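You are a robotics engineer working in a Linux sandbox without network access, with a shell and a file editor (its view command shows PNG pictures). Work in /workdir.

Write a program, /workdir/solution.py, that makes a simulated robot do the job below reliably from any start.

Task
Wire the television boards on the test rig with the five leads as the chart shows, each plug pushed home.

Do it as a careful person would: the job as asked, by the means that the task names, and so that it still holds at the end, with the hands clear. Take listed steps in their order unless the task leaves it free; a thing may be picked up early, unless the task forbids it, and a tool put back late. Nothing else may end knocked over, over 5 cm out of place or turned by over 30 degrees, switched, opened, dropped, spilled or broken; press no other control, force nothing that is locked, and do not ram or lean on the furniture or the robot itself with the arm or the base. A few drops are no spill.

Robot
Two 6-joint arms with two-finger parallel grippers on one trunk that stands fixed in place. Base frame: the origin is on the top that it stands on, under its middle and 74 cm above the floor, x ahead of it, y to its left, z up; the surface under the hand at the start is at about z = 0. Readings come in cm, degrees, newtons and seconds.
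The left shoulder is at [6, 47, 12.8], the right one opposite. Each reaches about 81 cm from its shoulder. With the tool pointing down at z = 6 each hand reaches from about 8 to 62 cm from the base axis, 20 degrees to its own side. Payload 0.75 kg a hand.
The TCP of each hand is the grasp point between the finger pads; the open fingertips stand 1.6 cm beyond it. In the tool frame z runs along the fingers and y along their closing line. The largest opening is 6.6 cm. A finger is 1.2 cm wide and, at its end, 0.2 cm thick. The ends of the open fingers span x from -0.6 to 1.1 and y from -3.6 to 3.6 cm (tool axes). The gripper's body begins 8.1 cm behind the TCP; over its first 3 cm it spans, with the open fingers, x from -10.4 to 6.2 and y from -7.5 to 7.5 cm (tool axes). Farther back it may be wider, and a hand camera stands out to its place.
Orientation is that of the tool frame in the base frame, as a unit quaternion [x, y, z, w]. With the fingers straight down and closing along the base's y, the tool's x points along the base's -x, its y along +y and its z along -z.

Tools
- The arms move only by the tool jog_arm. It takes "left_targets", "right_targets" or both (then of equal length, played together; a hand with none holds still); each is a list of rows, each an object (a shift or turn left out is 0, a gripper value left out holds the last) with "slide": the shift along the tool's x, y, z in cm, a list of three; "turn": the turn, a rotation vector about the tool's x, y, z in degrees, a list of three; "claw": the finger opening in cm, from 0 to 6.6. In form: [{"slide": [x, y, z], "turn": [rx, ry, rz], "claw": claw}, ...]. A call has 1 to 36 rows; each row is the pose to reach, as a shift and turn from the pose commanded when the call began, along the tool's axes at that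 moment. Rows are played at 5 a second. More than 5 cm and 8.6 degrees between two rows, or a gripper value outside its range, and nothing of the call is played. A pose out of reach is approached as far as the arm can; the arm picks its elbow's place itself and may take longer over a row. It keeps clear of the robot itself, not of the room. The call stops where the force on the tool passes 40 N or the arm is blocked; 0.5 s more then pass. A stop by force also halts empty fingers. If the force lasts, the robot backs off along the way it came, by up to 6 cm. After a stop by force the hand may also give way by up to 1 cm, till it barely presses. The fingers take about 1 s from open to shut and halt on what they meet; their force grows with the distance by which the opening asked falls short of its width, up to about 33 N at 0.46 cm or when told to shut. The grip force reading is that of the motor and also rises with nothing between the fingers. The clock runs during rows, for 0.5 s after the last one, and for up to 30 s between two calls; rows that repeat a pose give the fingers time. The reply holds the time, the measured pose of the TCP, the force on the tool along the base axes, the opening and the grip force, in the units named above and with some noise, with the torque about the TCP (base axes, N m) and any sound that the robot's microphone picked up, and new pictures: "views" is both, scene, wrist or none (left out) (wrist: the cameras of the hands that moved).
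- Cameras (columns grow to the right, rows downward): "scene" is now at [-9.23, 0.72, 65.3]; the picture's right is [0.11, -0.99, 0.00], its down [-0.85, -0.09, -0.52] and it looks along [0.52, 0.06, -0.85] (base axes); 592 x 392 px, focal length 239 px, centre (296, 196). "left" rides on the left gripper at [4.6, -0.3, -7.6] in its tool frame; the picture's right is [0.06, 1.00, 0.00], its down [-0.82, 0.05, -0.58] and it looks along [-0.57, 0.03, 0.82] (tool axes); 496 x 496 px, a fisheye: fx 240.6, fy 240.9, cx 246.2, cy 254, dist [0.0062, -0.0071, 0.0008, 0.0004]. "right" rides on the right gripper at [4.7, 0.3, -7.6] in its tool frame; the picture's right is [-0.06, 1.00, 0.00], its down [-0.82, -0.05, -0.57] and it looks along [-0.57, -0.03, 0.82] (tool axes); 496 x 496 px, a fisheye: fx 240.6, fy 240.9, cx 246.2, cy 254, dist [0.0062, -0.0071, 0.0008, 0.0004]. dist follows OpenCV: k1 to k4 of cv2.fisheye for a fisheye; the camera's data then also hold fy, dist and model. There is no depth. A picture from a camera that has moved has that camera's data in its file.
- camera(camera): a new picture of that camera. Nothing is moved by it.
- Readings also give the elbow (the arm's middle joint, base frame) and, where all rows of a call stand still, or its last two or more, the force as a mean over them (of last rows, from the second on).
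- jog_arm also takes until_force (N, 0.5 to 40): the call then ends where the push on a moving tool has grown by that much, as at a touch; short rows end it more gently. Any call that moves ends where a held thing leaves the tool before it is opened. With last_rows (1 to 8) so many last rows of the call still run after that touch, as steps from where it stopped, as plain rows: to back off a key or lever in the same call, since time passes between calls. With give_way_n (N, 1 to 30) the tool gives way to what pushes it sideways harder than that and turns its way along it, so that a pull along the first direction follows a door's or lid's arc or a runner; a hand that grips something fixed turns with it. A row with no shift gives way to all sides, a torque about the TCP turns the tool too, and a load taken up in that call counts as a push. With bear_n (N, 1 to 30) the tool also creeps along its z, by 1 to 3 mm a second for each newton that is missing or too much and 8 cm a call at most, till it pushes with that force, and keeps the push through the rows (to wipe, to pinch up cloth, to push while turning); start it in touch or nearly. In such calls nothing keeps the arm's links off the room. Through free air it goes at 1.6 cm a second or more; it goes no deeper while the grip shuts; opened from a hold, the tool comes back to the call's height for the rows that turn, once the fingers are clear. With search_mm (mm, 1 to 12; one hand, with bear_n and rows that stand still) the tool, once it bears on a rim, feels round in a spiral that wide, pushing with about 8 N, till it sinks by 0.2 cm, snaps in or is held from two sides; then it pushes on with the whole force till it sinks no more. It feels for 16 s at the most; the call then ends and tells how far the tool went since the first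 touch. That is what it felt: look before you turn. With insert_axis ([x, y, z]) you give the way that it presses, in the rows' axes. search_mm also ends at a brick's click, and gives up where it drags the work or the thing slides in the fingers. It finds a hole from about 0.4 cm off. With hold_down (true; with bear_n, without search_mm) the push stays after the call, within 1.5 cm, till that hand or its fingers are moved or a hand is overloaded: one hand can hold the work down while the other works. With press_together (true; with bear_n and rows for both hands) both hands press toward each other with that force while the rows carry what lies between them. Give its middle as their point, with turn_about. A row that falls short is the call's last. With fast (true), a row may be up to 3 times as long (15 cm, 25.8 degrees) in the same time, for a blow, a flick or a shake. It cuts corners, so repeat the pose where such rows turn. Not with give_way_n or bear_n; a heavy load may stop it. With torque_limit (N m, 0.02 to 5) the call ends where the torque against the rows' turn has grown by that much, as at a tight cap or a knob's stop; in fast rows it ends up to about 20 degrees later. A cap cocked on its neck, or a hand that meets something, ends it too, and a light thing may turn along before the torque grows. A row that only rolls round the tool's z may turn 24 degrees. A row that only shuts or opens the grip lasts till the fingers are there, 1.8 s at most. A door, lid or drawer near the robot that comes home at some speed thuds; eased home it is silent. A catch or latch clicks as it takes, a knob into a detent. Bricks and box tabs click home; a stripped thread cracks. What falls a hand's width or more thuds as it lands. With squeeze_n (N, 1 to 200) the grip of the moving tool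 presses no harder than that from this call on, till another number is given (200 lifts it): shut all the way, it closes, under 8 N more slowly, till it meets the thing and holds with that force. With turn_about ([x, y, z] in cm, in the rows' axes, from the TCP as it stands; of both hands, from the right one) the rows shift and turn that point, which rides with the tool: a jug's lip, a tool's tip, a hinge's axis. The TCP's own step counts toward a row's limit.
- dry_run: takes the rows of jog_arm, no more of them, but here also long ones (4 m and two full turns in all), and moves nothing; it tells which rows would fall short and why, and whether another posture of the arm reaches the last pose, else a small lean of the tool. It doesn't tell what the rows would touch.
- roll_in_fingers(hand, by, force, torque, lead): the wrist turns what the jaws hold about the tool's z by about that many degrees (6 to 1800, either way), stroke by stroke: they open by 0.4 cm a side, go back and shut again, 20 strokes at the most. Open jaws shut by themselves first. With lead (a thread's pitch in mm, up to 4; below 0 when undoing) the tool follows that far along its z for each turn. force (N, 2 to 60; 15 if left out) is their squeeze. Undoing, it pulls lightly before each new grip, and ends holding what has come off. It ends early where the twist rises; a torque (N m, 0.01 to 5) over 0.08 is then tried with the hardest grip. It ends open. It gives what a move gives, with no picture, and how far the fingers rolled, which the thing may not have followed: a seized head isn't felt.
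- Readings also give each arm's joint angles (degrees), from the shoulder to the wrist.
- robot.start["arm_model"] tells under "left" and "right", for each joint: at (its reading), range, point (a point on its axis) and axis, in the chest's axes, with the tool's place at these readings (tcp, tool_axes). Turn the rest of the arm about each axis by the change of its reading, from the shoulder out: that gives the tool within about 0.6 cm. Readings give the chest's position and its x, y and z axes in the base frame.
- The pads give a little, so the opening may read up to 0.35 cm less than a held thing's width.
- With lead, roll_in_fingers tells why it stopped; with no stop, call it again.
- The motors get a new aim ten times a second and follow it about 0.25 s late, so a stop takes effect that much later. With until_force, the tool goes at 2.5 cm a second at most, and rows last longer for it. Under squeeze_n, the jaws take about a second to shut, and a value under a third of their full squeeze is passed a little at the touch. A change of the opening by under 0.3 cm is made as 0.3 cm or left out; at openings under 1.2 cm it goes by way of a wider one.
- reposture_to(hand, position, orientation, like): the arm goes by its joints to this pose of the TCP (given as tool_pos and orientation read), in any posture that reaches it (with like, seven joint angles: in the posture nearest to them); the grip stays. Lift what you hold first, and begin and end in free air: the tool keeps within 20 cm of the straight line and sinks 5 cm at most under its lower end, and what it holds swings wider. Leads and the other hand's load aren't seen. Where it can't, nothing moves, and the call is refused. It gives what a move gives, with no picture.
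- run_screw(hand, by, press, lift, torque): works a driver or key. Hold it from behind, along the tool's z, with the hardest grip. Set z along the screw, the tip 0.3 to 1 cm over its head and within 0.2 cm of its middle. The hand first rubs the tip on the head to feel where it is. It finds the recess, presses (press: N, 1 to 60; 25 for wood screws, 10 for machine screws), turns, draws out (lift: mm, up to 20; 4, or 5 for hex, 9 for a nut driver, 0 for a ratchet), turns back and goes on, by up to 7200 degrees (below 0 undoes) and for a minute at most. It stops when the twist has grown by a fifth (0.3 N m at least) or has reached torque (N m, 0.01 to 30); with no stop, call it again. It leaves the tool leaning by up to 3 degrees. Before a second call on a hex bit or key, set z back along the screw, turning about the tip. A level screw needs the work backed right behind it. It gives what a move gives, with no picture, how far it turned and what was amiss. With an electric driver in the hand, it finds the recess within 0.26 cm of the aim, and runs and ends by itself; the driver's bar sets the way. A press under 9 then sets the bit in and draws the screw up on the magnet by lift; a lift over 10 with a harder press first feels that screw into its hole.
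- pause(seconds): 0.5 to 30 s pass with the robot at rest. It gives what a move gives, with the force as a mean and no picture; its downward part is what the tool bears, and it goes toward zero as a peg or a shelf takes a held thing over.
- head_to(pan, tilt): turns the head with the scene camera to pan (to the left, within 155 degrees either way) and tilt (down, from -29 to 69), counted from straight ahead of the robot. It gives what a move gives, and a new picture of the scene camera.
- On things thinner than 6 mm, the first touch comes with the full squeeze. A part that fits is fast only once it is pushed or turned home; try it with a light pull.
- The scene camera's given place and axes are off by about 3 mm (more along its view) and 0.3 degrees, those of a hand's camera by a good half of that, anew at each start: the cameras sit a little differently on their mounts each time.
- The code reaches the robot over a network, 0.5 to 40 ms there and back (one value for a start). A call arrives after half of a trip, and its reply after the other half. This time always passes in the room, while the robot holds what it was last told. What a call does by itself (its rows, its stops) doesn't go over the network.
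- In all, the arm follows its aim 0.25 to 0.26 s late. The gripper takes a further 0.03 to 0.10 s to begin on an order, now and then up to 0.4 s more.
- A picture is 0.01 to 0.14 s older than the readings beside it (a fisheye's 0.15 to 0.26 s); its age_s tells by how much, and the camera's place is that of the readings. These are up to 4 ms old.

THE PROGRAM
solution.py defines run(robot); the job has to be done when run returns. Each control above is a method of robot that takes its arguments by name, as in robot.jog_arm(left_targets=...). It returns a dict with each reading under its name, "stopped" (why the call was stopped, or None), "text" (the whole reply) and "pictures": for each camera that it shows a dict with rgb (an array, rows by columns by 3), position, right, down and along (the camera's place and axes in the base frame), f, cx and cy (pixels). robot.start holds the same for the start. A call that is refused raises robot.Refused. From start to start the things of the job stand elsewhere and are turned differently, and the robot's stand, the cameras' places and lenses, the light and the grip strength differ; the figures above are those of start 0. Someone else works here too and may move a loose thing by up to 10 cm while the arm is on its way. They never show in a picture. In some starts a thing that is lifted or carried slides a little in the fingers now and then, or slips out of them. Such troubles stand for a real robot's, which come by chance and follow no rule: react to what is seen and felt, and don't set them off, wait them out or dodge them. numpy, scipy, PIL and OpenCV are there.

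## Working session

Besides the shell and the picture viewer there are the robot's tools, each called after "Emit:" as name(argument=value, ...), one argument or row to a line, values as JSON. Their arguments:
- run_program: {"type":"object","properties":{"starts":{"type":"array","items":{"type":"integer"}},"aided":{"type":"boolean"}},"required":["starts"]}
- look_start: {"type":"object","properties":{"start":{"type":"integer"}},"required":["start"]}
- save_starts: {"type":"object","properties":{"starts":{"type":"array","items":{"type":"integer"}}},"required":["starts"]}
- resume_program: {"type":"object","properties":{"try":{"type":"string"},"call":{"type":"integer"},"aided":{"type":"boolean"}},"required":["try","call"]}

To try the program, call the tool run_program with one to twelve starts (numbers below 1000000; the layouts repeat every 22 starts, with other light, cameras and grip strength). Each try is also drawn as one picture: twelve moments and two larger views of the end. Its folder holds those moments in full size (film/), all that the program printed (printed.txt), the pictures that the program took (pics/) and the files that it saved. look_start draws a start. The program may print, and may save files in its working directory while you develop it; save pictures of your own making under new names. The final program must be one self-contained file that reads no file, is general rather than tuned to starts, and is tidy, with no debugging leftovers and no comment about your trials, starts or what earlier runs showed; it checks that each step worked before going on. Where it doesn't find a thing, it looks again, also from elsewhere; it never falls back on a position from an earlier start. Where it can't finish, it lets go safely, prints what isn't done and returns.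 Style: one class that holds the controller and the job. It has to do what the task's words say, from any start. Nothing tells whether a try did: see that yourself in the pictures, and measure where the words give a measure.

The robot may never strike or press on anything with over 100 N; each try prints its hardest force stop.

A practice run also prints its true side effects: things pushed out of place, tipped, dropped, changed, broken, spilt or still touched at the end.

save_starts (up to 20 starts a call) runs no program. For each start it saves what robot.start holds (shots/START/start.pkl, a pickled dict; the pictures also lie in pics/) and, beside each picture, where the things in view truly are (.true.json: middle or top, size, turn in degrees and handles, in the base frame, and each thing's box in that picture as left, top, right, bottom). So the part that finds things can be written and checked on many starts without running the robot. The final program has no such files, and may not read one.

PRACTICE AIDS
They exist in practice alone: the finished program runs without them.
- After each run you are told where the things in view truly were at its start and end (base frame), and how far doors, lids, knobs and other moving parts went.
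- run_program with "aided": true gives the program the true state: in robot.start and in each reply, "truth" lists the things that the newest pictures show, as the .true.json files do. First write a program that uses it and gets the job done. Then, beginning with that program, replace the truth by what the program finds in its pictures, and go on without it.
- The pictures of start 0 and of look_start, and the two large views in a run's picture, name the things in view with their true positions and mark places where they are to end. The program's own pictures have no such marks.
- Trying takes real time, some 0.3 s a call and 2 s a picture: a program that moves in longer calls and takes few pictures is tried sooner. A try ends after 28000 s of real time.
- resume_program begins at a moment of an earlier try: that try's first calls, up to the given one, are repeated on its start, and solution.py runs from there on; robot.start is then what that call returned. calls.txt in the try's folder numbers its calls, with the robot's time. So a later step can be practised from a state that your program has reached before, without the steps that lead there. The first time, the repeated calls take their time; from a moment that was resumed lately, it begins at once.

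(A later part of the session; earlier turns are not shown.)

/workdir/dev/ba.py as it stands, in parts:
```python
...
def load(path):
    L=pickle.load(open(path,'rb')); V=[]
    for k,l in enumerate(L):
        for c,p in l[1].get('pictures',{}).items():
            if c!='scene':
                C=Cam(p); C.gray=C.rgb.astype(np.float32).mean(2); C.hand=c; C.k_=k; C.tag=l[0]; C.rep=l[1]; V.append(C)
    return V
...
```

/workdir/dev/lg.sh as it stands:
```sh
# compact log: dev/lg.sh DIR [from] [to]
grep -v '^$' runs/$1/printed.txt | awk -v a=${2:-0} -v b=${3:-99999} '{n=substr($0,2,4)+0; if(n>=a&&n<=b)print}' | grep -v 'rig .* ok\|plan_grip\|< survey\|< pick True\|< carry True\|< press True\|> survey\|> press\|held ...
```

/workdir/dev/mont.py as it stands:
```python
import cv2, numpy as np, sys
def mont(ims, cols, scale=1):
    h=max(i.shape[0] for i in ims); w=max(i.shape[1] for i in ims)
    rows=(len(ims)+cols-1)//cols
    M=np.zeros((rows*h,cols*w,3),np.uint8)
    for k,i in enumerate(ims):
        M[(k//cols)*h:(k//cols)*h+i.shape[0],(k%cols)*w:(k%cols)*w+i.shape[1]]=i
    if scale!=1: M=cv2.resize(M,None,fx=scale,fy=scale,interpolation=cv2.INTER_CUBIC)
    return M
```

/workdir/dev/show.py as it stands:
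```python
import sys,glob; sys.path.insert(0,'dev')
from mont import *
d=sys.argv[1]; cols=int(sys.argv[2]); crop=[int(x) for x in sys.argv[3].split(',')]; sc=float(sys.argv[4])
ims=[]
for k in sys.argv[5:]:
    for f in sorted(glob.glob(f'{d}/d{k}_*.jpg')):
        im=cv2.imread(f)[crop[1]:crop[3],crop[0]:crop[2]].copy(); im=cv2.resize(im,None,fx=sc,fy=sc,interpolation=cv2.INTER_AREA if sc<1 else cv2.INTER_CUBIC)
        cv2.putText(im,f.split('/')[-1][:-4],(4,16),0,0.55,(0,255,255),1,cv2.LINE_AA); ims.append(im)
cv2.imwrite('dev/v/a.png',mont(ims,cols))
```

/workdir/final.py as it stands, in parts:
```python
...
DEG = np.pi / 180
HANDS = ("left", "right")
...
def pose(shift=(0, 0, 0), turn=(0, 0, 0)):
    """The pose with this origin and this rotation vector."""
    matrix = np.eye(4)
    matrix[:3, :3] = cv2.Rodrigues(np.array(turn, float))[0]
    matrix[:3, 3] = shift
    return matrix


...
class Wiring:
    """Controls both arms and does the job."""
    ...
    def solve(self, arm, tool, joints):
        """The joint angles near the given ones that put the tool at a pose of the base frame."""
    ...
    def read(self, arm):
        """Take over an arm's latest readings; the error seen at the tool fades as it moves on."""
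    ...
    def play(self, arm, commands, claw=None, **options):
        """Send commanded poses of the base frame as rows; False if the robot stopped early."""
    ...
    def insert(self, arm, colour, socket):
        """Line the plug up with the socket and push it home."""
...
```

View /workdir/dev/v/a.png

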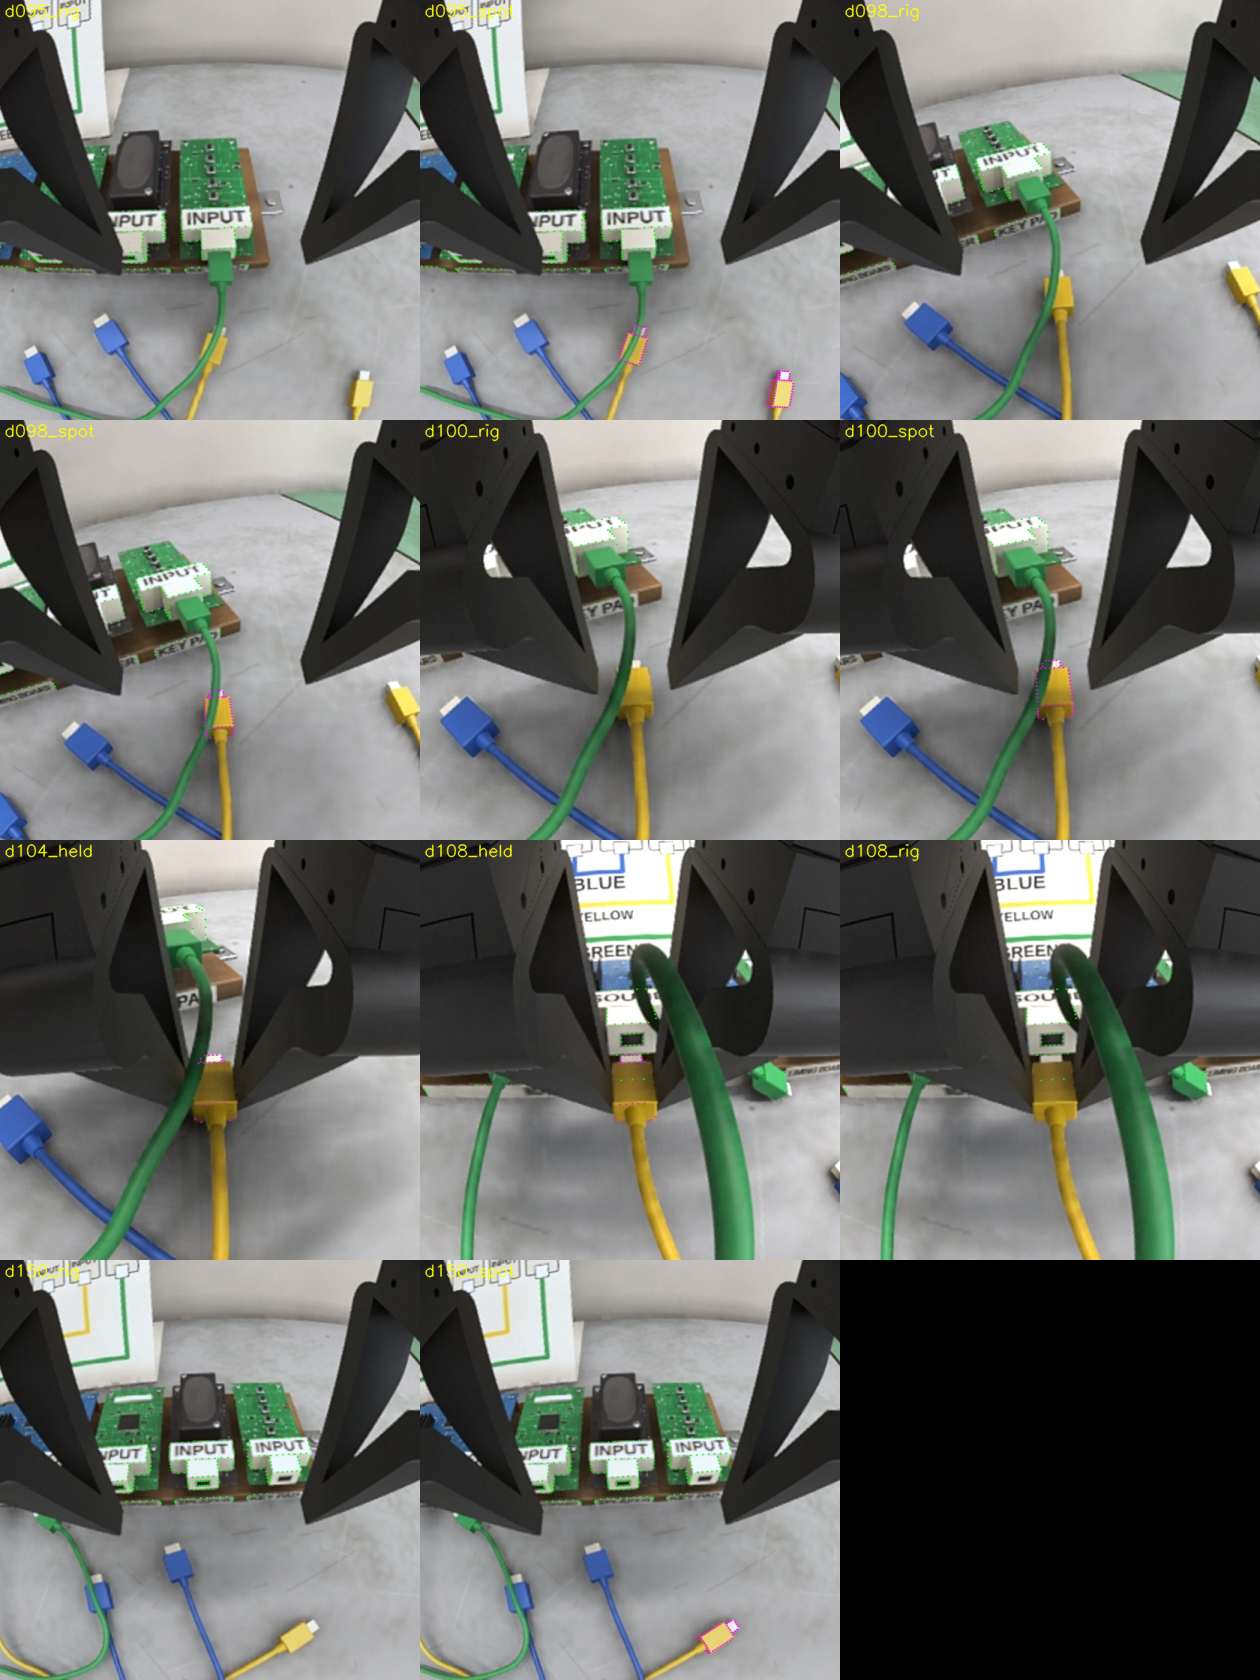

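```bash
cd /workdir && sh dev/lg.sh 010_start10 0 290
```

```text
[  0] > prepare
[  7] < prepare {'red': [0, 1], 'yellow': [5, 8], 'green': [4, 9], 'blue': [6, 7], 'black': [2, 3]}
[  7] > wire green [4, 9]
[ 10]     spot green 1.55 38 0.95 [-7.31 -4.67  0.57] yaw -2.6 roll -0.2 pitch 0.9
[ 10]     spot green 1.48 50 1.0 [-6.48 13.39  0.47] yaw -3.3 roll 2.8 pitch -0.2
[ 10]   > pick right green [-7.31 -4.67  0.57] yaw -2.6 roll -0.2 pitch 0.9
[ 13]     spot green 1.56 44 1.0 [-7.31 -4.68  0.5 ] yaw -2.5 roll -1.0 pitch 0.1
[ 15]     spot green 1.54 42 1.0 [-7.35 -4.67  0.54] yaw -2.8 roll -0.9 pitch -0.1
[ 18]     grip 0.0 1.29 23.5   at [-7.45 -4.83  1.98]
[ 19]   > carry right green 9
[ 21]   > insert right green 9
[ 40]       move (16, 0, 0) F [-16.26, -1.89, 0.67] tip [ 0.68 -0.05 -0.1 ]  snap
[ 41]   < insert True
[ 42]   grip 2.5999999999999996 2.6 0.1   at [ -1.12 -26.21   5.25]
[ 48]     spot green 1.58 37 0.92 [-8.33  2.45  0.58] yaw 51.9 roll -1.1 pitch 1.1
[ 48]   > pick left green [-8.33  2.45  0.58] yaw 51.9 roll -1.1 pitch 1.1
[ 53]     spot green 1.58 44 1.0 [-8.37  2.45  0.55] yaw 51.4 roll 0.7 pitch 0.1
[ 56]     spot green 1.57 42 1.0 [-8.35  2.45  0.57] yaw 51.6 roll 1.2 pitch 0.1
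[ 61]     grip 0.0 1.29 24.0   at [-8.47  2.37  2.13]
[ 62]   > carry left green 4
[ 64]   > insert left green 4
[ 77]       move (24, 0, 0) F [-18.75, -3.46, -5.34] tip [ 0.7   0.08 -0.01] stopped in row 3 (left hand): the arm was blocked; the commanded pose is now the measured one snap
[ 78]   < insert True
[ 79]   grip 2.5999999999999996 2.6 0.1   at [-1.2   2.68  5.45]
[ 82] > wire yellow [5, 8]
[ 86]     spot yellow 1.58 36 0.9 [-13.29 -31.69   0.59] yaw -20.4 roll -0.9 pitch -0.8
[ 86]     spot yellow 1.5 44 0.88 [-10.32 -21.27   0.48] yaw -24.2 roll 2.5 pitch -0.3
[ 86]   > pick right yellow [-10.32 -21.27   0.48] yaw -24.2 roll 2.5 pitch -0.3
[ 90]     spot yellow 1.43 26 0.59 [-10.35 -21.55   0.51] yaw -32.6 roll -5.0 pitch -0.7
[ 92]     spot yellow 1.46 30 0.73 [-10.39 -21.36   0.62] yaw -24.6 roll -0.7 pitch -1.0
[ 96]     grip 0.0 1.31 24.5   at [-10.5  -21.07   2.27]
[ 97]   > carry right yellow 5
[ 99]   > insert right yellow 5
[112]       move (20, 0, 0) F [-17.81, -1.37, -3.32] tip [ 0.68 -0.02  0.01]  snap
[113]   < insert True
[114]   grip 2.5999999999999996 2.6 0.1   at [-1.28 -2.66  5.54]
[119]     spot yellow 1.55 44 1.0 [-12.61 -27.28   0.53] yaw -71.9 roll -4.2 pitch -0.2
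[119]   > pick right yellow [-12.61 -27.28   0.53] yaw -71.9 roll -4.2 pitch -0.2
[123]     spot yellow 1.53 44 1.0 [-12.64 -27.24   0.54] yaw -70.6 roll -1.3 pitch -1.0
[125]     spot yellow 1.52 42 1.0 [-12.59 -27.22   0.56] yaw -70.5 roll -0.6 pitch -0.9
[128]     grip 0.0 1.29 24.0   at [-12.59 -27.09   2.02]
[129]   > carry right yellow 8
[131]   > insert right yellow 8
[151]       move (16, 0, 0) F [-14.36, -2.02, -2.0] tip [ 0.7   0.01 -0.05]  snap
[152]   < insert True
[153]   grip 2.5999999999999996 2.6 0.1   at [ -1.22 -20.33   5.28]
[155] > wire blue [6, 7]
[158]     spot blue 1.58 40 0.83 [-5.18  2.45  0.38] yaw 26.7 roll 3.4 pitch -0.4
[162]     spot blue 1.59 49 1.0 [-2.71 -0.19  0.38] yaw 37.9 roll -12.4 pitch -2.5
[162]     spot blue 0.92 44 0.9 [-5.21  2.39  0.52] yaw 24.8 roll -3.5 pitch 0.5
[163]   > pick right blue [-2.71 -0.19  0.38] yaw 37.9 roll -12.4 pitch -2.5
[168]     spot blue 1.57 46 1.0 [-2.85 -0.06  0.6 ] yaw 36.8 roll -5.1 pitch -5.9
[168]     spot blue 1.58 46 0.98 [-5.15  2.44  0.34] yaw 24.8 roll 1.1 pitch 0.7
[171]     spot blue 1.58 46 1.0 [-2.85 -0.11  0.44] yaw 37.0 roll 0.4 pitch -0.0
[171]     spot blue 1.01 24 0.92 [-5.2   2.36  0.41] yaw 24.2 roll 1.7 pitch 1.1
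[176]     move  F [-2.27, 4.28, 2.2] miss [-0.3   0.05 -0.14]  pop
[177]     grip 0.0 1.62 24.0   at [-2.44 -0.68  1.79]
[178]     held BAD 2 0.08 d [ 0.25 -0.    0.05] [-0.03 -0.78  0.04] | [0.21 0.   0.14] yaw -0.0 roll 0.0 pitch 0.1 w 1.62
[178]   > carry right blue 7
[181]   > insert right blue 7
[184]     held BAD 5 0.19 d [ 0.34 -0.    0.19] [-0.01 -1.72 -0.  ] | [0.21 0.   0.14] yaw -0.0 roll 0.0 pitch 0.1 w 1.6
[184]   < insert FAILED
[184]   > lay_down right blue
[186]     grip 2.9 2.89 0.1   at [ -6.36 -14.4    2.22]
[191]     spot blue 1.58 48 1.0 [ -5.22 -13.94   0.47] yaw -11.8 roll -2.4 pitch -1.0
[191]     spot blue 1.21 41 0.85 [-7.61  0.38  0.46] yaw 26.6 roll 4.1 pitch -0.0
[191]   > pick right blue [ -5.22 -13.94   0.47] yaw -11.8 roll -2.4 pitch -1.0
[194]     spot blue 1.58 49 1.0 [ -5.2  -13.92   0.47] yaw -13.0 roll -0.7 pitch -3.4
[196]     spot blue 1.56 46 0.98 [ -5.2  -13.93   0.5 ] yaw -12.8 roll -0.6 pitch -3.0
[199]     grip 0.0 1.6 24.0   at [ -5.34 -13.95   1.99]
[200]   > carry right blue 7
[202]   > insert right blue 7
[214]       move (24, 0, 0) F [-22.12, -0.32, -4.44] tip [ 0.73  0.03 -0.05]  snap
[215]   < insert True
[216]   grip 2.9 2.91 0.0   at [ -1.28 -14.2    5.35]
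[221]     spot blue 1.11 46 0.96 [-6.28  0.89  0.52] yaw 45.1 roll 0.5 pitch -0.5
[221]   > pick right blue [-6.28  0.89  0.52] yaw 45.1 roll 0.5 pitch -0.5
[225]     spot blue 1.46 35 0.71 [-6.3   0.99  0.41] yaw 43.1 roll 0.2 pitch 0.3
[227]     spot blue 1.58 43 0.93 [-6.31  0.99  0.45] yaw 43.0 roll 1.3 pitch 0.3
[232]     grip 0.0 1.6 23.9   at [-6.61  1.03  1.9 ]
[233]   > carry right blue 6
[235]     move  F [1.68, 4.33, -0.97] miss [ 0.14 -0.24 -0.21]  pop
[235]   > insert right blue 6
[246]       move (20, 0, 0) F [-18.17, -0.63, -3.17] tip [ 0.76 -0.02 -0.07]  snap
[247]   < insert True
[248]   grip 2.9 2.89 0.1   at [-1.28 -7.84  5.25]
[250] > wire black [2, 3]
[254]     spot black 1.44 38 0.84 [-4.99 30.86  0.61] yaw -9.7 roll 0.8 pitch 1.0
[254]     spot black 1.29 45 0.82 [-6.03 24.42  0.58] yaw -8.6 roll 3.7 pitch 0.7
[254]   > pick left black [-6.03 24.42  0.58] yaw -8.6 roll 3.7 pitch 0.7
[257]     spot black 1.52 49 1.0 [-6.04 24.36  0.5 ] yaw -9.3 roll -0.8 pitch -0.8
[257]     spot black 1.11 39 0.98 [-4.97 30.86  0.44] yaw -8.2 roll 1.0 pitch -1.8
[259]     spot black 1.56 44 0.94 [-5.95 24.36  0.45] yaw -9.2 roll 0.1 pitch -0.4
[262]     grip 0.0 1.6 23.9   at [-6.02 24.63  1.93]
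[263]   > carry left black 3
[265]   > insert left black 3
[276]       move (20, 0, 0) F [-18.46, 0.84, -2.87] tip [ 0.76 -0.06 -0.06]  snap
[277]   < insert True
[278]   grip 2.9 2.91 0.0   at [-1.13  7.91  5.24]
[283]     spot black 1.57 48 1.0 [-5.68 24.7   0.52] yaw 52.4 roll 0.2 pitch 0.8
[283]   > pick left black [-5.68 24.7   0.52] yaw 52.4 roll 0.2 pitch 0.8
[286]     spot black 1.53 49 1.0 [-5.71 24.71  0.51] yaw 51.5 roll -1.5 pitch 1.2
[288]     spot black 1.56 46 1.0 [-5.67 24.74  0.49] yaw 51.4 roll -2.7 pitch -1.2
All five leads are plugged home.
```

```bash
cd /workdir && sh dev/lg.sh 010_start3 396 600; cat > dev/truth.py <<'E'
import sys,pickle,numpy as np
L,shots,to_rig,states=pickle.load(open(f'runs/{sys.argv[1]}/log.pkl','rb'))
last={}
for i,(n,kw,r) in enumerate(L):
    if r.get('heard') and 'snap' not in str(r.get('heard')): print(i,'HEARD',r['heard'])
    T=r.get('truth')
    if not T: continue
    T=T['things'] if isinstance(T,dict) else T
    for c in sys.argv[2:]:
        p=[(*np.round((to_rig@[*t['centre'],1])[:3],1),t['yaw']) for t in T if t['name']==c+' plug']
        p=sorted((tuple(float(x) for x in q) for q in p),key=lambda q:-q[1])
        if p and any(q not in last.get(c,[]) for q in p): print(i,n,c,p); last[c]=(p+last.get(c,[]))[:6]
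E
python dev/truth.py 010_start3 blue | tail -22
```

```text
[396]   > insert left red 0
[409]       move (20, 0, 0) F [-19.37, 0.8, -2.57] tip [ 0.73  0.01 -0.06]  snap
[410]   < insert True
[411]   grip 2.5999999999999996 2.59 0.0   at [-1.22 29.46  5.44]
[416]     spot red 1.57 42 0.95 [-11.97  12.68   0.47] yaw -77.4 roll 14.9 pitch -2.4
[416]   > pick left red [-11.97  12.68   0.47] yaw -77.4 roll 14.9 pitch -2.4
[419]     spot red 1.57 29 0.67 [-11.94  12.54   0.53] yaw -74.8 roll 7.9 pitch -2.3
[421]     spot red 1.56 31 0.76 [-11.9   12.56   0.59] yaw -75.6 roll 7.9 pitch -2.5
[423]     move  F [-2.59, 6.74, 9.13] miss [ 0.13 -0.16  0.3 ]  
[425]     move  F [-0.02, 2.61, 13.19] miss [ 0.13 -0.17  0.25]  
[426]     grip 0.0 1.54 33.0   at [-12.28  12.45   2.33]
[427]     grip 2.5 2.51 0.1   at [-11.84  12.54   2.43]
[427]   < pick FAILED
[432]     spot red 1.57 28 0.7 [-12.22  12.4    0.59] yaw -76.1 roll 1.2 pitch 0.5
[432]   > pick left red [-12.22  12.4    0.59] yaw -76.1 roll 1.2 pitch 0.5
[435]     spot red 1.55 27 0.61 [-12.19  12.1    0.54] yaw -76.8 roll 6.6 pitch -1.8
[437]     spot red 1.54 26 0.62 [-12.14  12.16   0.61] yaw -76.1 roll 4.8 pitch 0.1
[442]     grip 0.0 1.54 33.3   at [-12.29  12.08   2.36]
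[443]     grip 2.5 2.54 0.1   at [-12.19  12.07   2.37]
[443]   < pick FAILED
[448]     spot red 1.59 25 0.62 [-12.52  11.94   0.59] yaw -80.7 roll -0.3 pitch 1.4
[448]   > pick left red [-12.52  11.94   0.59] yaw -80.7 roll -0.3 pitch 1.4
[452]     spot red 1.58 28 0.64 [-12.44  11.44   0.6 ] yaw -83.4 roll 2.9 pitch 4.3
[454]     spot red 1.58 32 0.7 [-12.49  11.4    0.6 ] yaw -78.0 roll 7.7 pitch 5.1
[458]     grip 0.0 1.32 33.2   at [-12.81  11.38   2.21]
[459]   > carry left red 1
[461]   > insert left red 1
[478]     < press FAILED
[480]     held BAD 10 0.38 d [-0.43  0.01 -0.14] [ 0.17  0.15 -0.29] | [ 0.14  0.05 -0.05] yaw -1.1 roll 0.7 pitch 5.4 w 1.27
[480]   < insert FAILED
[480]   > lay_down left red
[482]     grip 2.5999999999999996 2.59 0.1   at [-6.05 21.17  2.37]
[487]     spot red 1.59 34 0.85 [-5.47 20.61  0.59] yaw -28.9 roll 1.6 pitch 1.3
[487]   > pick left red [-5.47 20.61  0.59] yaw -28.9 roll 1.6 pitch 1.3
[490]     spot red 1.59 44 1.0 [-5.42 20.59  0.53] yaw -29.6 roll 5.5 pitch -0.4
[492]     spot red 1.59 41 1.0 [-5.46 20.62  0.6 ] yaw -30.0 roll 6.1 pitch -0.6
[497]     grip 0.0 1.3 33.2   at [-5.54 20.64  2.06]
[498]   > carry left red 1
[500]   > insert left red 1
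[516]       move (20, 0, 0) F [-17.7, -0.73, -5.55] tip [ 0.68 -0.03 -0.03]  snap
[517]   < insert True
[518]   grip 2.5999999999999996 2.59 0.1   at [-1.01 21.1   5.31]
203 jog_arm blue [(-1.4, -8.2, 4.0, -91.0), (-6.0, -17.8, 0.5, -121.0)]
204 jog_arm blue [(-1.7, -8.2, 3.8, -90.0), (-6.0, -17.8, 0.5, -121.0)]
217 jog_arm blue [(-1.7, -8.2, 3.8, -89.0), (-6.0, -17.8, 0.5, -121.0)]
218 jog_arm blue [(-1.8, -8.2, 3.7, -89.0), (-6.1, -17.8, 0.5, -121.0)]
220 jog_arm blue [(-1.8, -8.2, 3.7, -89.0), (-7.2, -17.2, 4.8, -122.0)]
221 jog_arm blue [(-1.8, -8.2, 3.7, -89.0), (-4.9, -14.4, 5.1, -91.0)]
222 jog_arm blue [(-1.8, -8.2, 3.7, -89.0), (-3.4, -14.5, 4.0, -90.0)]
224 jog_arm blue [(-1.8, -8.2, 3.6, -88.0), (-2.5, -14.4, 4.1, -90.0)]
225 jog_arm blue [(-1.8, -8.2, 3.6, -88.0), (-2.6, -14.6, 3.9, -90.0)]
226 jog_arm blue [(-1.8, -8.2, 3.6, -88.0), (-2.6, -14.5, 4.0, -90.0)]
228 jog_arm blue [(-1.8, -8.2, 3.6, -89.0), (-2.1, -14.5, 3.9, -90.0)]
230 jog_arm blue [(-1.8, -8.2, 3.6, -89.0), (-2.3, -14.5, 3.9, -90.0)]
231 jog_arm blue [(-1.8, -8.2, 3.6, -89.0), (-2.3, -14.6, 4.0, -90.0)]
232 jog_arm blue [(-1.8, -8.2, 3.6, -89.0), (-2.2, -14.6, 3.9, -90.0)]
234 jog_arm blue [(-1.8, -8.2, 3.6, -89.0), (-2.1, -14.6, 4.0, -91.0)]
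235 jog_arm blue [(-1.8, -8.2, 3.6, -89.0), (-2.0, -14.6, 3.9, -90.0)]
236 jog_arm blue [(-1.8, -8.2, 3.6, -89.0), (-2.0, -14.6, 4.0, -91.0)]
237 jog_arm blue [(-1.8, -8.2, 3.6, -89.0), (-1.9, -14.6, 3.9, -90.0)]
238 jog_arm blue [(-1.8, -8.2, 3.6, -89.0), (-1.8, -14.5, 3.9, -90.0)]
239 jog_arm blue [(-1.8, -8.2, 3.6, -89.0), (-1.4, -14.5, 3.9, -90.0)]
240 jog_arm blue [(-1.8, -8.2, 3.6, -90.0), (-1.4, -14.5, 3.9, -90.0)]
241 jog_arm blue [(-1.8, -8.2, 3.6, -90.0), (-1.5, -14.4, 3.8, -97.0)]
```

```bash
cd /workdir && sed -i "s/for f in sorted(glob.glob(f'{d}\/d{k}_\*.jpg')):/for f in sorted(glob.glob(f'{d}\/d{k}_*.jpg'),key=lambda f:'rig' in f)[:1]:/" dev/show.py && python dev/show.py runs/010_start3 4 146,246,846,946 0.55 154 157 159 165 169 179 385 388 && cp dev/v/a.png dev/v/b.png && python dev/show.py runs/010_start10 4 146,246,846,946 0.55 086 090 092 097 158 162 168 171 178 184 227 233
```

```text
(no output)
```

View /workdir/dev/v/b.png

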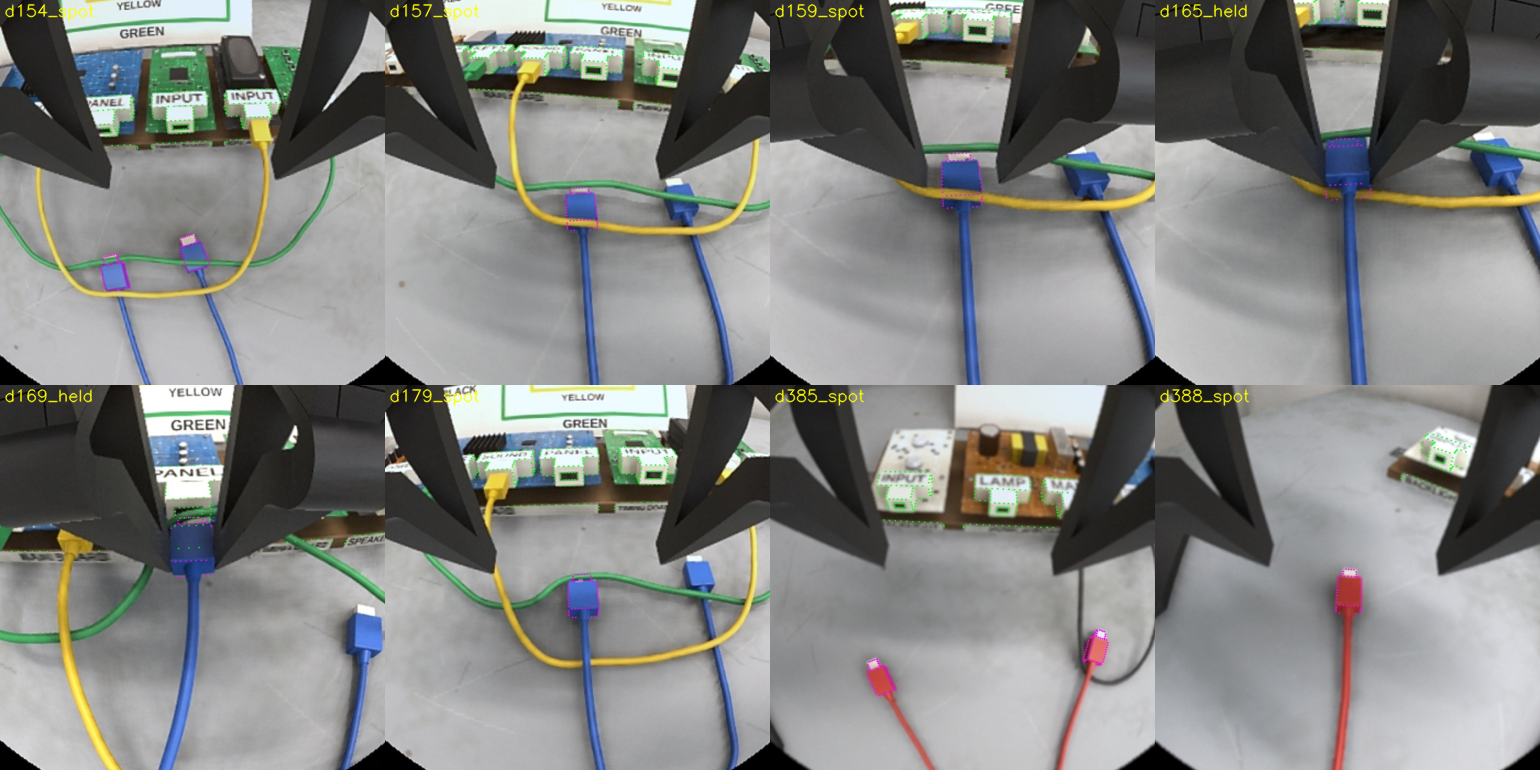

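View /workdir/dev/v/a.png

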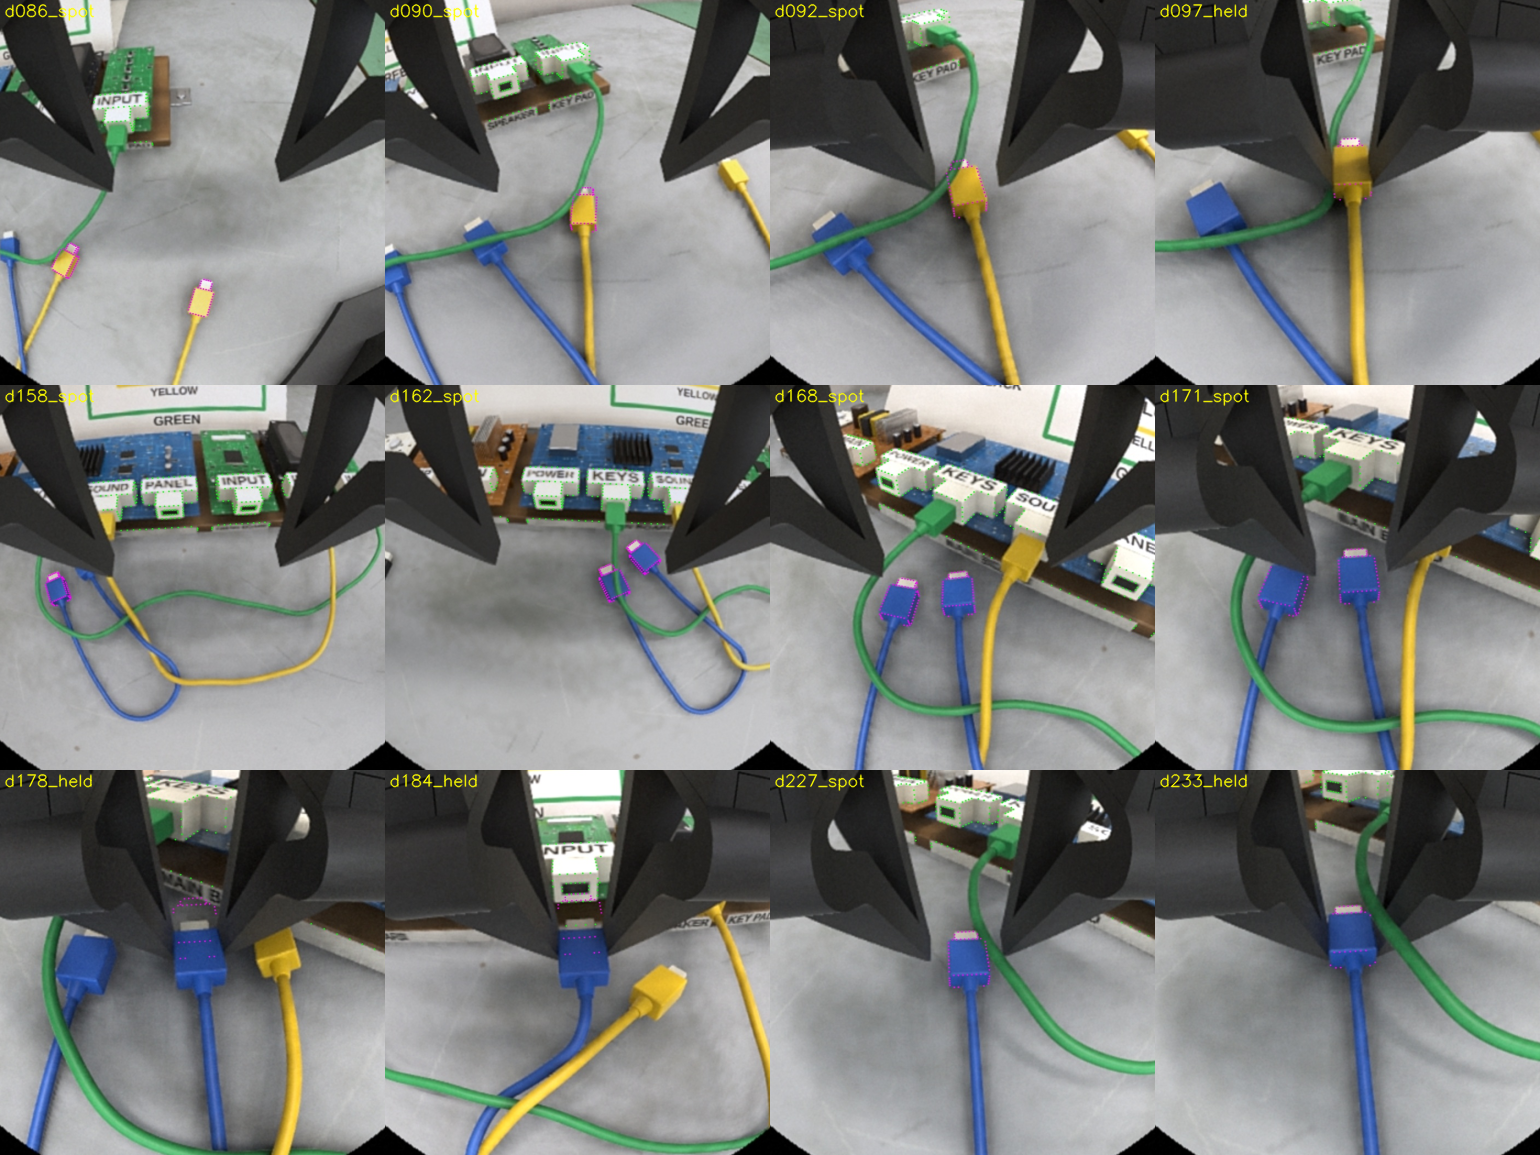

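```bash
cd /workdir && grep -v '^$' runs/010_start3/printed.txt | awk '{n=substr($0,2,4)+0; if((n>=186&&n<=206)||(n>=232&&n<=243))print}' | cut -c1-170; python - <<'E'
import pickle,numpy as np
L,shots,to_rig,states=pickle.load(open('runs/010_start3/log.pkl','rb'))
for i in (202,203,204,205,239,240,241,242):
    n,kw,r=L[i]; print(i,n,r['heard'],r['right_width'],r['right_tool_pos'],r['right_force'],r['right_wrist_torque'],[ (t['centre'],t['yaw']) for t in r['truth'] if t['name']=='blue plug'])
print(L[203][2]['truth'][0]); print(L[204][2]['text'])
E
python dev/show.py runs/010_start3 4 146,246,846,946 0.55 187 191 195 197 209 213 223 233
```

```text
[186]     grip 0.0 1.59 33.7   at [-8.2  -8.67  1.98]
[187]     held ok 16 0.64 d [ 0.03 -0.01 -0.  ] [ 0.16 -0.16 -0.15] | [ 0.02 -0.01  0.01] yaw -0.2 roll 0.2 pitch -1.5 w 1.59
[187]   < pick True
[187]   > carry right blue 6
[189]   < carry True
[189]   > insert right blue 6
[190]     move  F [-1.53, -3.52, 0.44] tip [-1.46  0.01 -0.09]  
[191]     rig right ok 144 0.99 [ 0.01  0.01 -0.06] [ 0.01  0.21 -0.08] at [-3.29 -7.78  5.22]
[191]     held ok 17 0.71 d [ 0.02 -0.01 -0.02] [ 0.19 -0.08 -0.03] | [ 0.04 -0.02 -0.02] yaw -0.2 roll 0.3 pitch -1.4 w 1.59
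[192]     move  F [-2.04, -3.79, -0.26] tip [-0.43 -0.11  0.11]  
[193]     move  F [1.29, 1.68, 0.71] tip [-0.48  0.15  0.07]  
[194]     move  F [-0.34, -0.79, 0.61] tip [-0.56 -0.12 -0.17]  
[195]     rig right ok 138 0.97 [-0.03  0.   -0.03] [-0.03 -0.13  0.05] at [-2.46 -7.91  5.19]
[196]     move  F [-2.44, -3.92, -0.45] tip [-0.08  0.06 -0.08]  
[197]     rig right ok 147 0.98 [0.01 0.   0.  ] [-0.04 -0.08 -0.06] at [-1.94 -7.74  5.31]
[197]     > press right 6 [0, 0]
[198]       move (4, 0, 0) F [-2.42, 2.05, -1.29] tip [ 0.06 -0.02 -0.06]  
[199]       move (8, 0, 0) F [-7.72, -1.66, -5.81] tip [ 0.12 -0.03 -0.03]  
[200]       move (12, 0, 0) F [-11.93, -2.96, -1.05] tip [ 0.31  0.01 -0.05]  
[201]       move (16, 0, 0) F [-16.5, -4.3, 0.08] tip [ 0.41 -0.   -0.06]  
[202]       move (20, 0, 0) F [-18.98, -2.64, -1.79] tip [ 0.71 -0.02 -0.04]  snap
[203]       move  F [-0.7, 0.21, 3.25] tip [ 0.71 -0.08 -0.07]  
[203]     < press True
[203]   < insert True
[204]   grip 2.9 2.86 0.1   at [-1.34 -7.8   5.26]
[206]   > survey blue [6, 7]
[232]     move  F [-1.92, -2.26, -0.98] tip [-0.15 -0.07 -0.07]  
[233]     rig right ok 73 0.95 [0.01 0.01 0.01] [0.03 0.05 0.01] at [ -2.03 -14.2    5.26]
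[233]     > press right 7 [0, 0]
[234]       move (4, 0, 0) F [-5.35, -2.69, -5.83] tip [-0.11 -0.05 -0.04]  
[235]       move (8, 0, 0) F [-7.11, -0.2, -5.72] tip [-0.   -0.06 -0.03]  
[236]       move (12, 0, 0) F [-11.14, -1.91, -6.52] tip [ 0.08 -0.06 -0.03]  
[237]       move (16, 0, 0) F [-14.23, -0.35, -8.98] tip [ 0.12 -0.04 -0.03]  
[238]       move (20, 0, 0) F [-16.58, 0.75, -5.73] tip [ 0.25  0.03 -0.04]  
[239]       move (24, 0, 0) F [-21.43, -0.3, -5.37] tip [ 0.7   0.04 -0.04]  snap
[240]       move  F [1.54, 1.33, -4.84] tip [ 0.67 -0.02 -0.05]  
[240]     < press True
[240]   < insert True
[241]   grip 2.9 2.89 0.0   at [ -1.46 -14.01   5.25]
[243] > wire black [2, 3]
[243]   > survey black [2, 3]
202 jog_arm snap 1.59 [30.51, -8.83, 5.08] [-17.3, -1.0, -3.4] [0.05, 0.36, -0.03] [([30.9, -8.1, 4.0], -90.0), ([26.2, -17.6, 0.5], -121.0)]Traceback (most recent call last):
  File "<stdin>", line 4, in <module>
KeyError: 'heard'
```

View /workdir/dev/v/a.png

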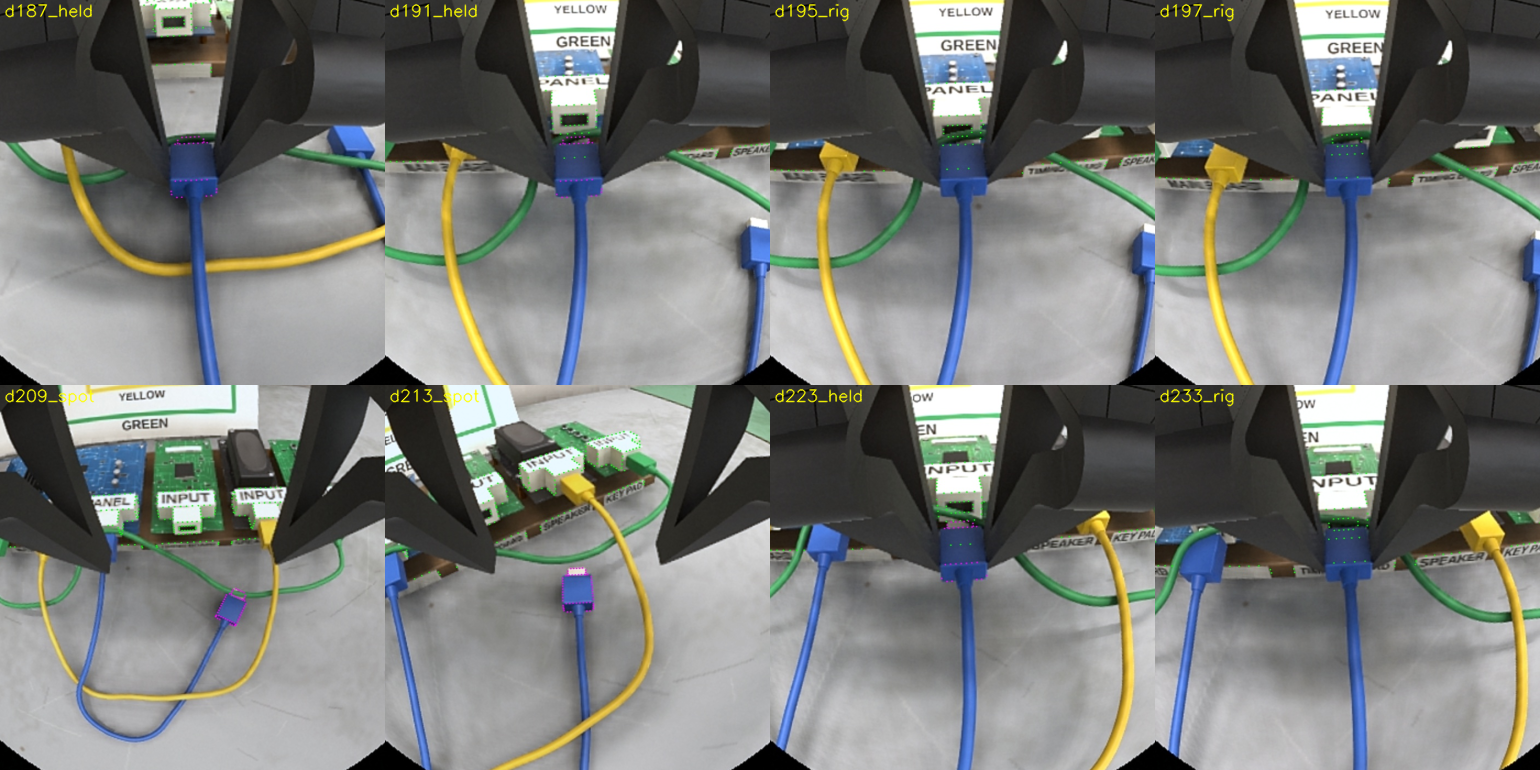

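```bash
cd /workdir && cat > dev/play.py <<'E'
import sys,pickle,glob; sys.path.insert(0,'dev')
exec(open('final.py').read())
np.set_printoptions(linewidth=220,suppress=True,precision=2)
def trace(run):
    L=pickle.load(open(f'runs/{run}/log.pkl','rb'))[0]
    w=Wiring(SimpleNamespace(start=L[0][2])); out={h:[] for h in HANDS}
    for i,(n,kw,r) in enumerate(L[1:],1):
        if n=='reposture_to':
            arm=w.arms[kw['hand']]; w.readings=r; w.read(arm); arm.command=pose(kw['position'],Rotation.from_quat(kw['orientation']).as_rotvec()); arm.anchored=True
        if n!='jog_arm': continue
        h='left' if 'left_targets' in kw else 'right'; arm=w.arms[h]; rows=kw[h+'_targets']
        q0=arm.joints; c0=arm.command; w.readings=r; t=w.read(arm)
        cs=[c0]+[c0@pose(x['slide'],np.array(x['turn'])*DEG) for x in rows]
        arm.command=cs[-1]
        if r['stopped']: arm.command=t; arm.anchored=False; continue
        if not arm.anchored: continue
        qc=np.array([w.solve(arm,c,arm.joints) for c in cs])
        F=np.array(r.get(h+'_mean force',r[h+'_force']))
        out[h].append(dict(i=i,q0=q0/DEG,q=arm.joints/DEG,qc=qc/DEG,p=t[:3,3],F=F,w=arm.opening,n=len(rows)))
    return out
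if __name__=='__main__':
  import matplotlib
E
sed -i '/^if __name__/,$d' dev/play.py; cat > dev/play1.py <<'E'
exec(open('dev/play.py').read())
for run in sys.argv[1:]:
    T=trace(run)
    for h in HANDS:
        D=[d for d in T[h] if d['p'][2]>3.5 and d['p'][2]<8 and np.linalg.norm(d['F'])<11]
        e=np.array([d['qc'][-1]-d['q'] for d in D]); dq=np.array([d['q']-d['q0'] for d in D])
        s=''
        for j in range(6):
            up=e[(dq[:,j]>0.08)&(dq[:,j]<3),j]; dn=e[(dq[:,j]<-0.08)&(dq[:,j]>-3),j]
            s+=f' | {np.median(up):5.2f}({up.std():.2f}) {np.median(dn):5.2f}({dn.std():.2f})'
        print(f'{run:12s} {h:5s}',len(D),s)
E
python dev/play1.py 009_start1 010_start0 010_start3 010_start5 010_start10
cat > dev/play2.py <<'E'
exec(open('dev/play.py').read())
T=trace(sys.argv[1])
for d in T[sys.argv[2]]:
    if int(sys.argv[3])<=d['i']<=int(sys.argv[4]): print(d['i'],d['n'],'dcmd',d['qc'][-1]-d['qc'][0],'dq',d['q']-d['q0'],'lead',d['qc'][-1]-d['q'],d['F'])
E
python dev/play2.py 009_start1 right 96 146
```

```text
009_start1   left  77  |  0.29(0.12) -0.13(0.35) | -0.18(0.36) -1.18(0.44) | -0.29(0.38) -0.95(0.34) | -0.14(0.27) -0.37(0.39) |  0.07(0.27) -0.25(0.20) |  0.06(0.26)  0.06(0.29)
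009_start1   right 130  |  0.13(0.09) -0.19(0.48) | -0.40(0.34) -1.96(0.45) | -0.06(0.33) -0.85(0.32) | -0.08(0.21) -0.21(0.27) |  0.05(0.25) -0.16(0.27) |  0.09(0.23) -0.04(0.22)
010_start0   left  76  |  0.17(0.24) -0.20(0.62) | -0.27(0.13) -1.41(0.54) | -0.27(0.25) -0.79(0.30) | -0.10(0.35) -0.22(0.22) |  0.03(0.27) -0.08(0.21) |  0.01(0.19) -0.00(0.25)
010_start0   right 79  |  0.12(0.17) -0.30(0.62) | -0.41(0.24) -1.78(0.45) |  0.15(0.23) -0.32(0.27) | -0.01(0.22) -0.29(0.32) | -0.06(0.21) -0.22(0.23) |  0.00(0.24) -0.00(0.21)
010_start3   left  93  |  0.04(0.18) -0.14(0.37) | -0.26(0.14) -1.31(0.59) | -0.13(0.23) -0.85(0.17) | -0.02(0.32) -0.25(0.30) |  0.12(0.25) -0.01(0.24) |  0.04(0.29) -0.10(0.30)
010_start3   right 87  |  0.03(0.18) -0.23(0.57) | -0.19(0.17) -1.33(0.23) | -0.09(0.30) -0.84(0.24) | -0.07(0.28) -0.28(0.34) |  0.03(0.23) -0.30(0.19) | -0.06(0.28) -0.08(0.21)
010_start5   left  76  |  0.13(0.11) -0.18(0.88) | -0.29(0.24) -1.41(0.46) | -0.41(0.22) -1.04(0.19) |  0.22(0.41)  0.01(0.44) |  0.34(0.26) -0.02(0.25) | -0.03(0.28) -0.10(0.27)
010_start5   right 89  |  0.08(0.09) -0.23(0.61) | -0.28(0.17) -1.30(0.47) | -0.20(0.27) -0.76(0.20) |  0.01(0.33) -0.22(0.45) |  0.10(0.27) -0.25(0.24) |  0.11(0.28) -0.11(0.26)
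010_start10  left  69  |  0.24(0.30) -0.08(0.52) | -0.33(0.20) -1.17(0.53) | -0.15(0.35) -0.81(0.22) | -0.06(0.33) -0.25(0.37) |  0.11(0.20) -0.18(0.17) |  0.09(0.21)  0.15(0.31)
010_start10  right 90  |  0.12(0.13) -0.38(0.62) | -0.71(0.28) -1.65(0.49) |  0.26(0.33) -0.48(0.30) | -0.04(0.33) -0.25(0.32) | -0.19(0.21) -0.42(0.22) | -0.07(0.28) -0.22(0.27)
96 3 dcmd [ 0.26 -0.01 -0.7   0.27  0.52  0.36] dq [ 0.03  0.14 -1.03  0.51  0.76  0.13] lead [ 0.26 -0.29 -1.21 -0.17  0.36  0.32] [-3.09 -7.27 -0.51]
97 6 dcmd [-1.66  2.5  -2.31 -0.31 -1.08 -1.61] dq [-1.15  2.44 -2.13 -0.34 -0.84 -0.78] lead [-0.25 -0.23 -1.39 -0.14  0.13 -0.51] [-3.03 -5.7  -0.1 ]
98 4 dcmd [-0.03 -1.19 -0.12  0.4   0.68 -0.33] dq [-0.03  0.04 -0.82  0.22  0.93 -0.35] lead [-0.25 -1.46 -0.68  0.04 -0.12 -0.49] [-0.59 -1.   -1.11]
100 6 dcmd [-0.88  2.47 -2.35  0.39  0.81 -1.28] dq [-0.94  1.85 -2.92  0.52  1.07 -1.72] lead [-0.19 -0.85 -0.12 -0.08 -0.38 -0.05] [-4.07 -7.55 -0.6 ]
101 4 dcmd [ 0.28 -1.55  1.28 -0.57 -0.95  0.6 ] dq [-0.   -0.27  0.85 -0.42 -0.84  0.41] lead [ 0.1  -2.13  0.32 -0.23 -0.48  0.14] [3.82 6.63 0.37]
102 5 dcmd [-0.03 -0.21 -0.95  0.76  0.75 -0.35] dq [ 0.07 -0.2  -0.02  0.6   0.15 -0.09] lead [-0.   -2.13 -0.61 -0.07  0.12 -0.12] [ 2.68  4.6  -1.17]
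104 7 dcmd [-0.78  1.92 -1.63 -0.13  0.61 -0.85] dq [-0.58  0.37 -1.62  0.21  0.91 -0.96] lead [-0.2  -0.58 -0.62 -0.41 -0.18 -0.01] [-4.29 -6.18 -0.67]
106 3 dcmd [ 0.68 -1.63  1.75 -0.25 -0.79  0.81] dq [ 0.48 -0.1   1.58 -0.43 -1.03  0.83] lead [ 0.   -2.1  -0.45 -0.22  0.06 -0.03] [ 4.85  8.33 -0.39]
107 3 dcmd [-0.46 -0.02 -1.31  0.66  0.97 -0.47] dq [-0.26  0.07 -0.64  0.41  0.85 -0.08] lead [-0.2  -2.19 -1.12  0.02  0.18 -0.42] [ 0.54  0.61 -2.43]
108 6 dcmd [-0.29  1.72 -1.21 -0.45  0.39 -0.48] dq [-0.1   0.08 -1.64 -0.16  0.73 -0.78] lead [-0.39 -0.56 -0.7  -0.27 -0.16 -0.12] [-3.07 -3.23  0.09]
110 3 dcmd [ 0.71 -1.71  1.95  0.16 -0.9   0.69] dq [ 0.28  0.05  0.69 -0.04 -0.44  0.59] lead [ 0.04 -2.32  0.57 -0.07 -0.61 -0.03] [3.69 7.55 0.18]
111 3 dcmd [-0.44 -0.08  0.39  0.25 -0.22 -0.43] dq [-0.19 -0.18  1.29  0.15 -1.01  0.13] lead [-0.21 -2.22 -0.33  0.03  0.17 -0.58] [ 4.66  8.69 -0.24]
112 6 dcmd [-0.28  1.75 -2.45 -0.32  1.41 -0.51] dq [-0.18  0.14 -1.84 -0.    1.55 -1.04] lead [-0.32 -0.62 -0.93 -0.29  0.04 -0.05] [-4.03 -5.78 -1.08]
114 3 dcmd [ 0.71 -1.73  1.97 -0.26 -0.98  0.85] dq [ 0.18 -0.05  0.61 -0.34 -0.48  0.5 ] lead [ 0.21 -2.29  0.43 -0.21 -0.47  0.3 ] [ 3.73  7.35 -0.09]
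115 3 dcmd [ 0.02 -0.03  0.4   0.66 -0.26  0.17] dq [ 0.06 -0.14  0.56  0.38 -0.38  0.37] lead [ 0.18 -2.18  0.26  0.07 -0.35  0.1 ] [ 4.14  7.63 -0.12]
116 5 dcmd [-0.7   1.77 -2.06 -0.45  1.   -0.85] dq [-0.21  0.19 -0.31 -0.06  0.2  -0.6 ] lead [-0.32 -0.6  -1.49 -0.33  0.45 -0.15] [-4.92 -6.98 -3.93]
118 4 dcmd [-1.22 -0.26  0.34 -0.39 -0.29  0.5 ] dq [ 0.01 -0.02  0.06 -0.01 -0.02  0.13] lead [-1.54 -0.84 -1.21 -0.71  0.18  0.21] [-4.81 -2.42 -3.55]
119 4 dcmd [-1.52 -0.04 -0.06 -0.52 -0.15  0.01] dq [-0.12  0.03 -0.09 -0.    0.07  0.2 ] lead [-2.93 -0.91 -1.18 -1.23 -0.05  0.02] [-6.14  2.76 -0.31]
120 4 dcmd [-1.5   0.17 -0.46 -0.37  0.   -0.54] dq [-0.03  0.08 -0.4   0.08  0.43 -0.28] lead [-4.4  -0.82 -1.24 -1.67 -0.48 -0.24] [-13.87  -4.85  -2.12]
121 4 dcmd [-1.52 -0.01 -0.12 -1.07 -0.69  0.34] dq [ 0.02  0.13 -0.25  0.02  0.13  0.67] lead [-5.94 -0.96 -1.11 -2.77 -1.3  -0.57] [-19.91  -6.    -0.78]
```

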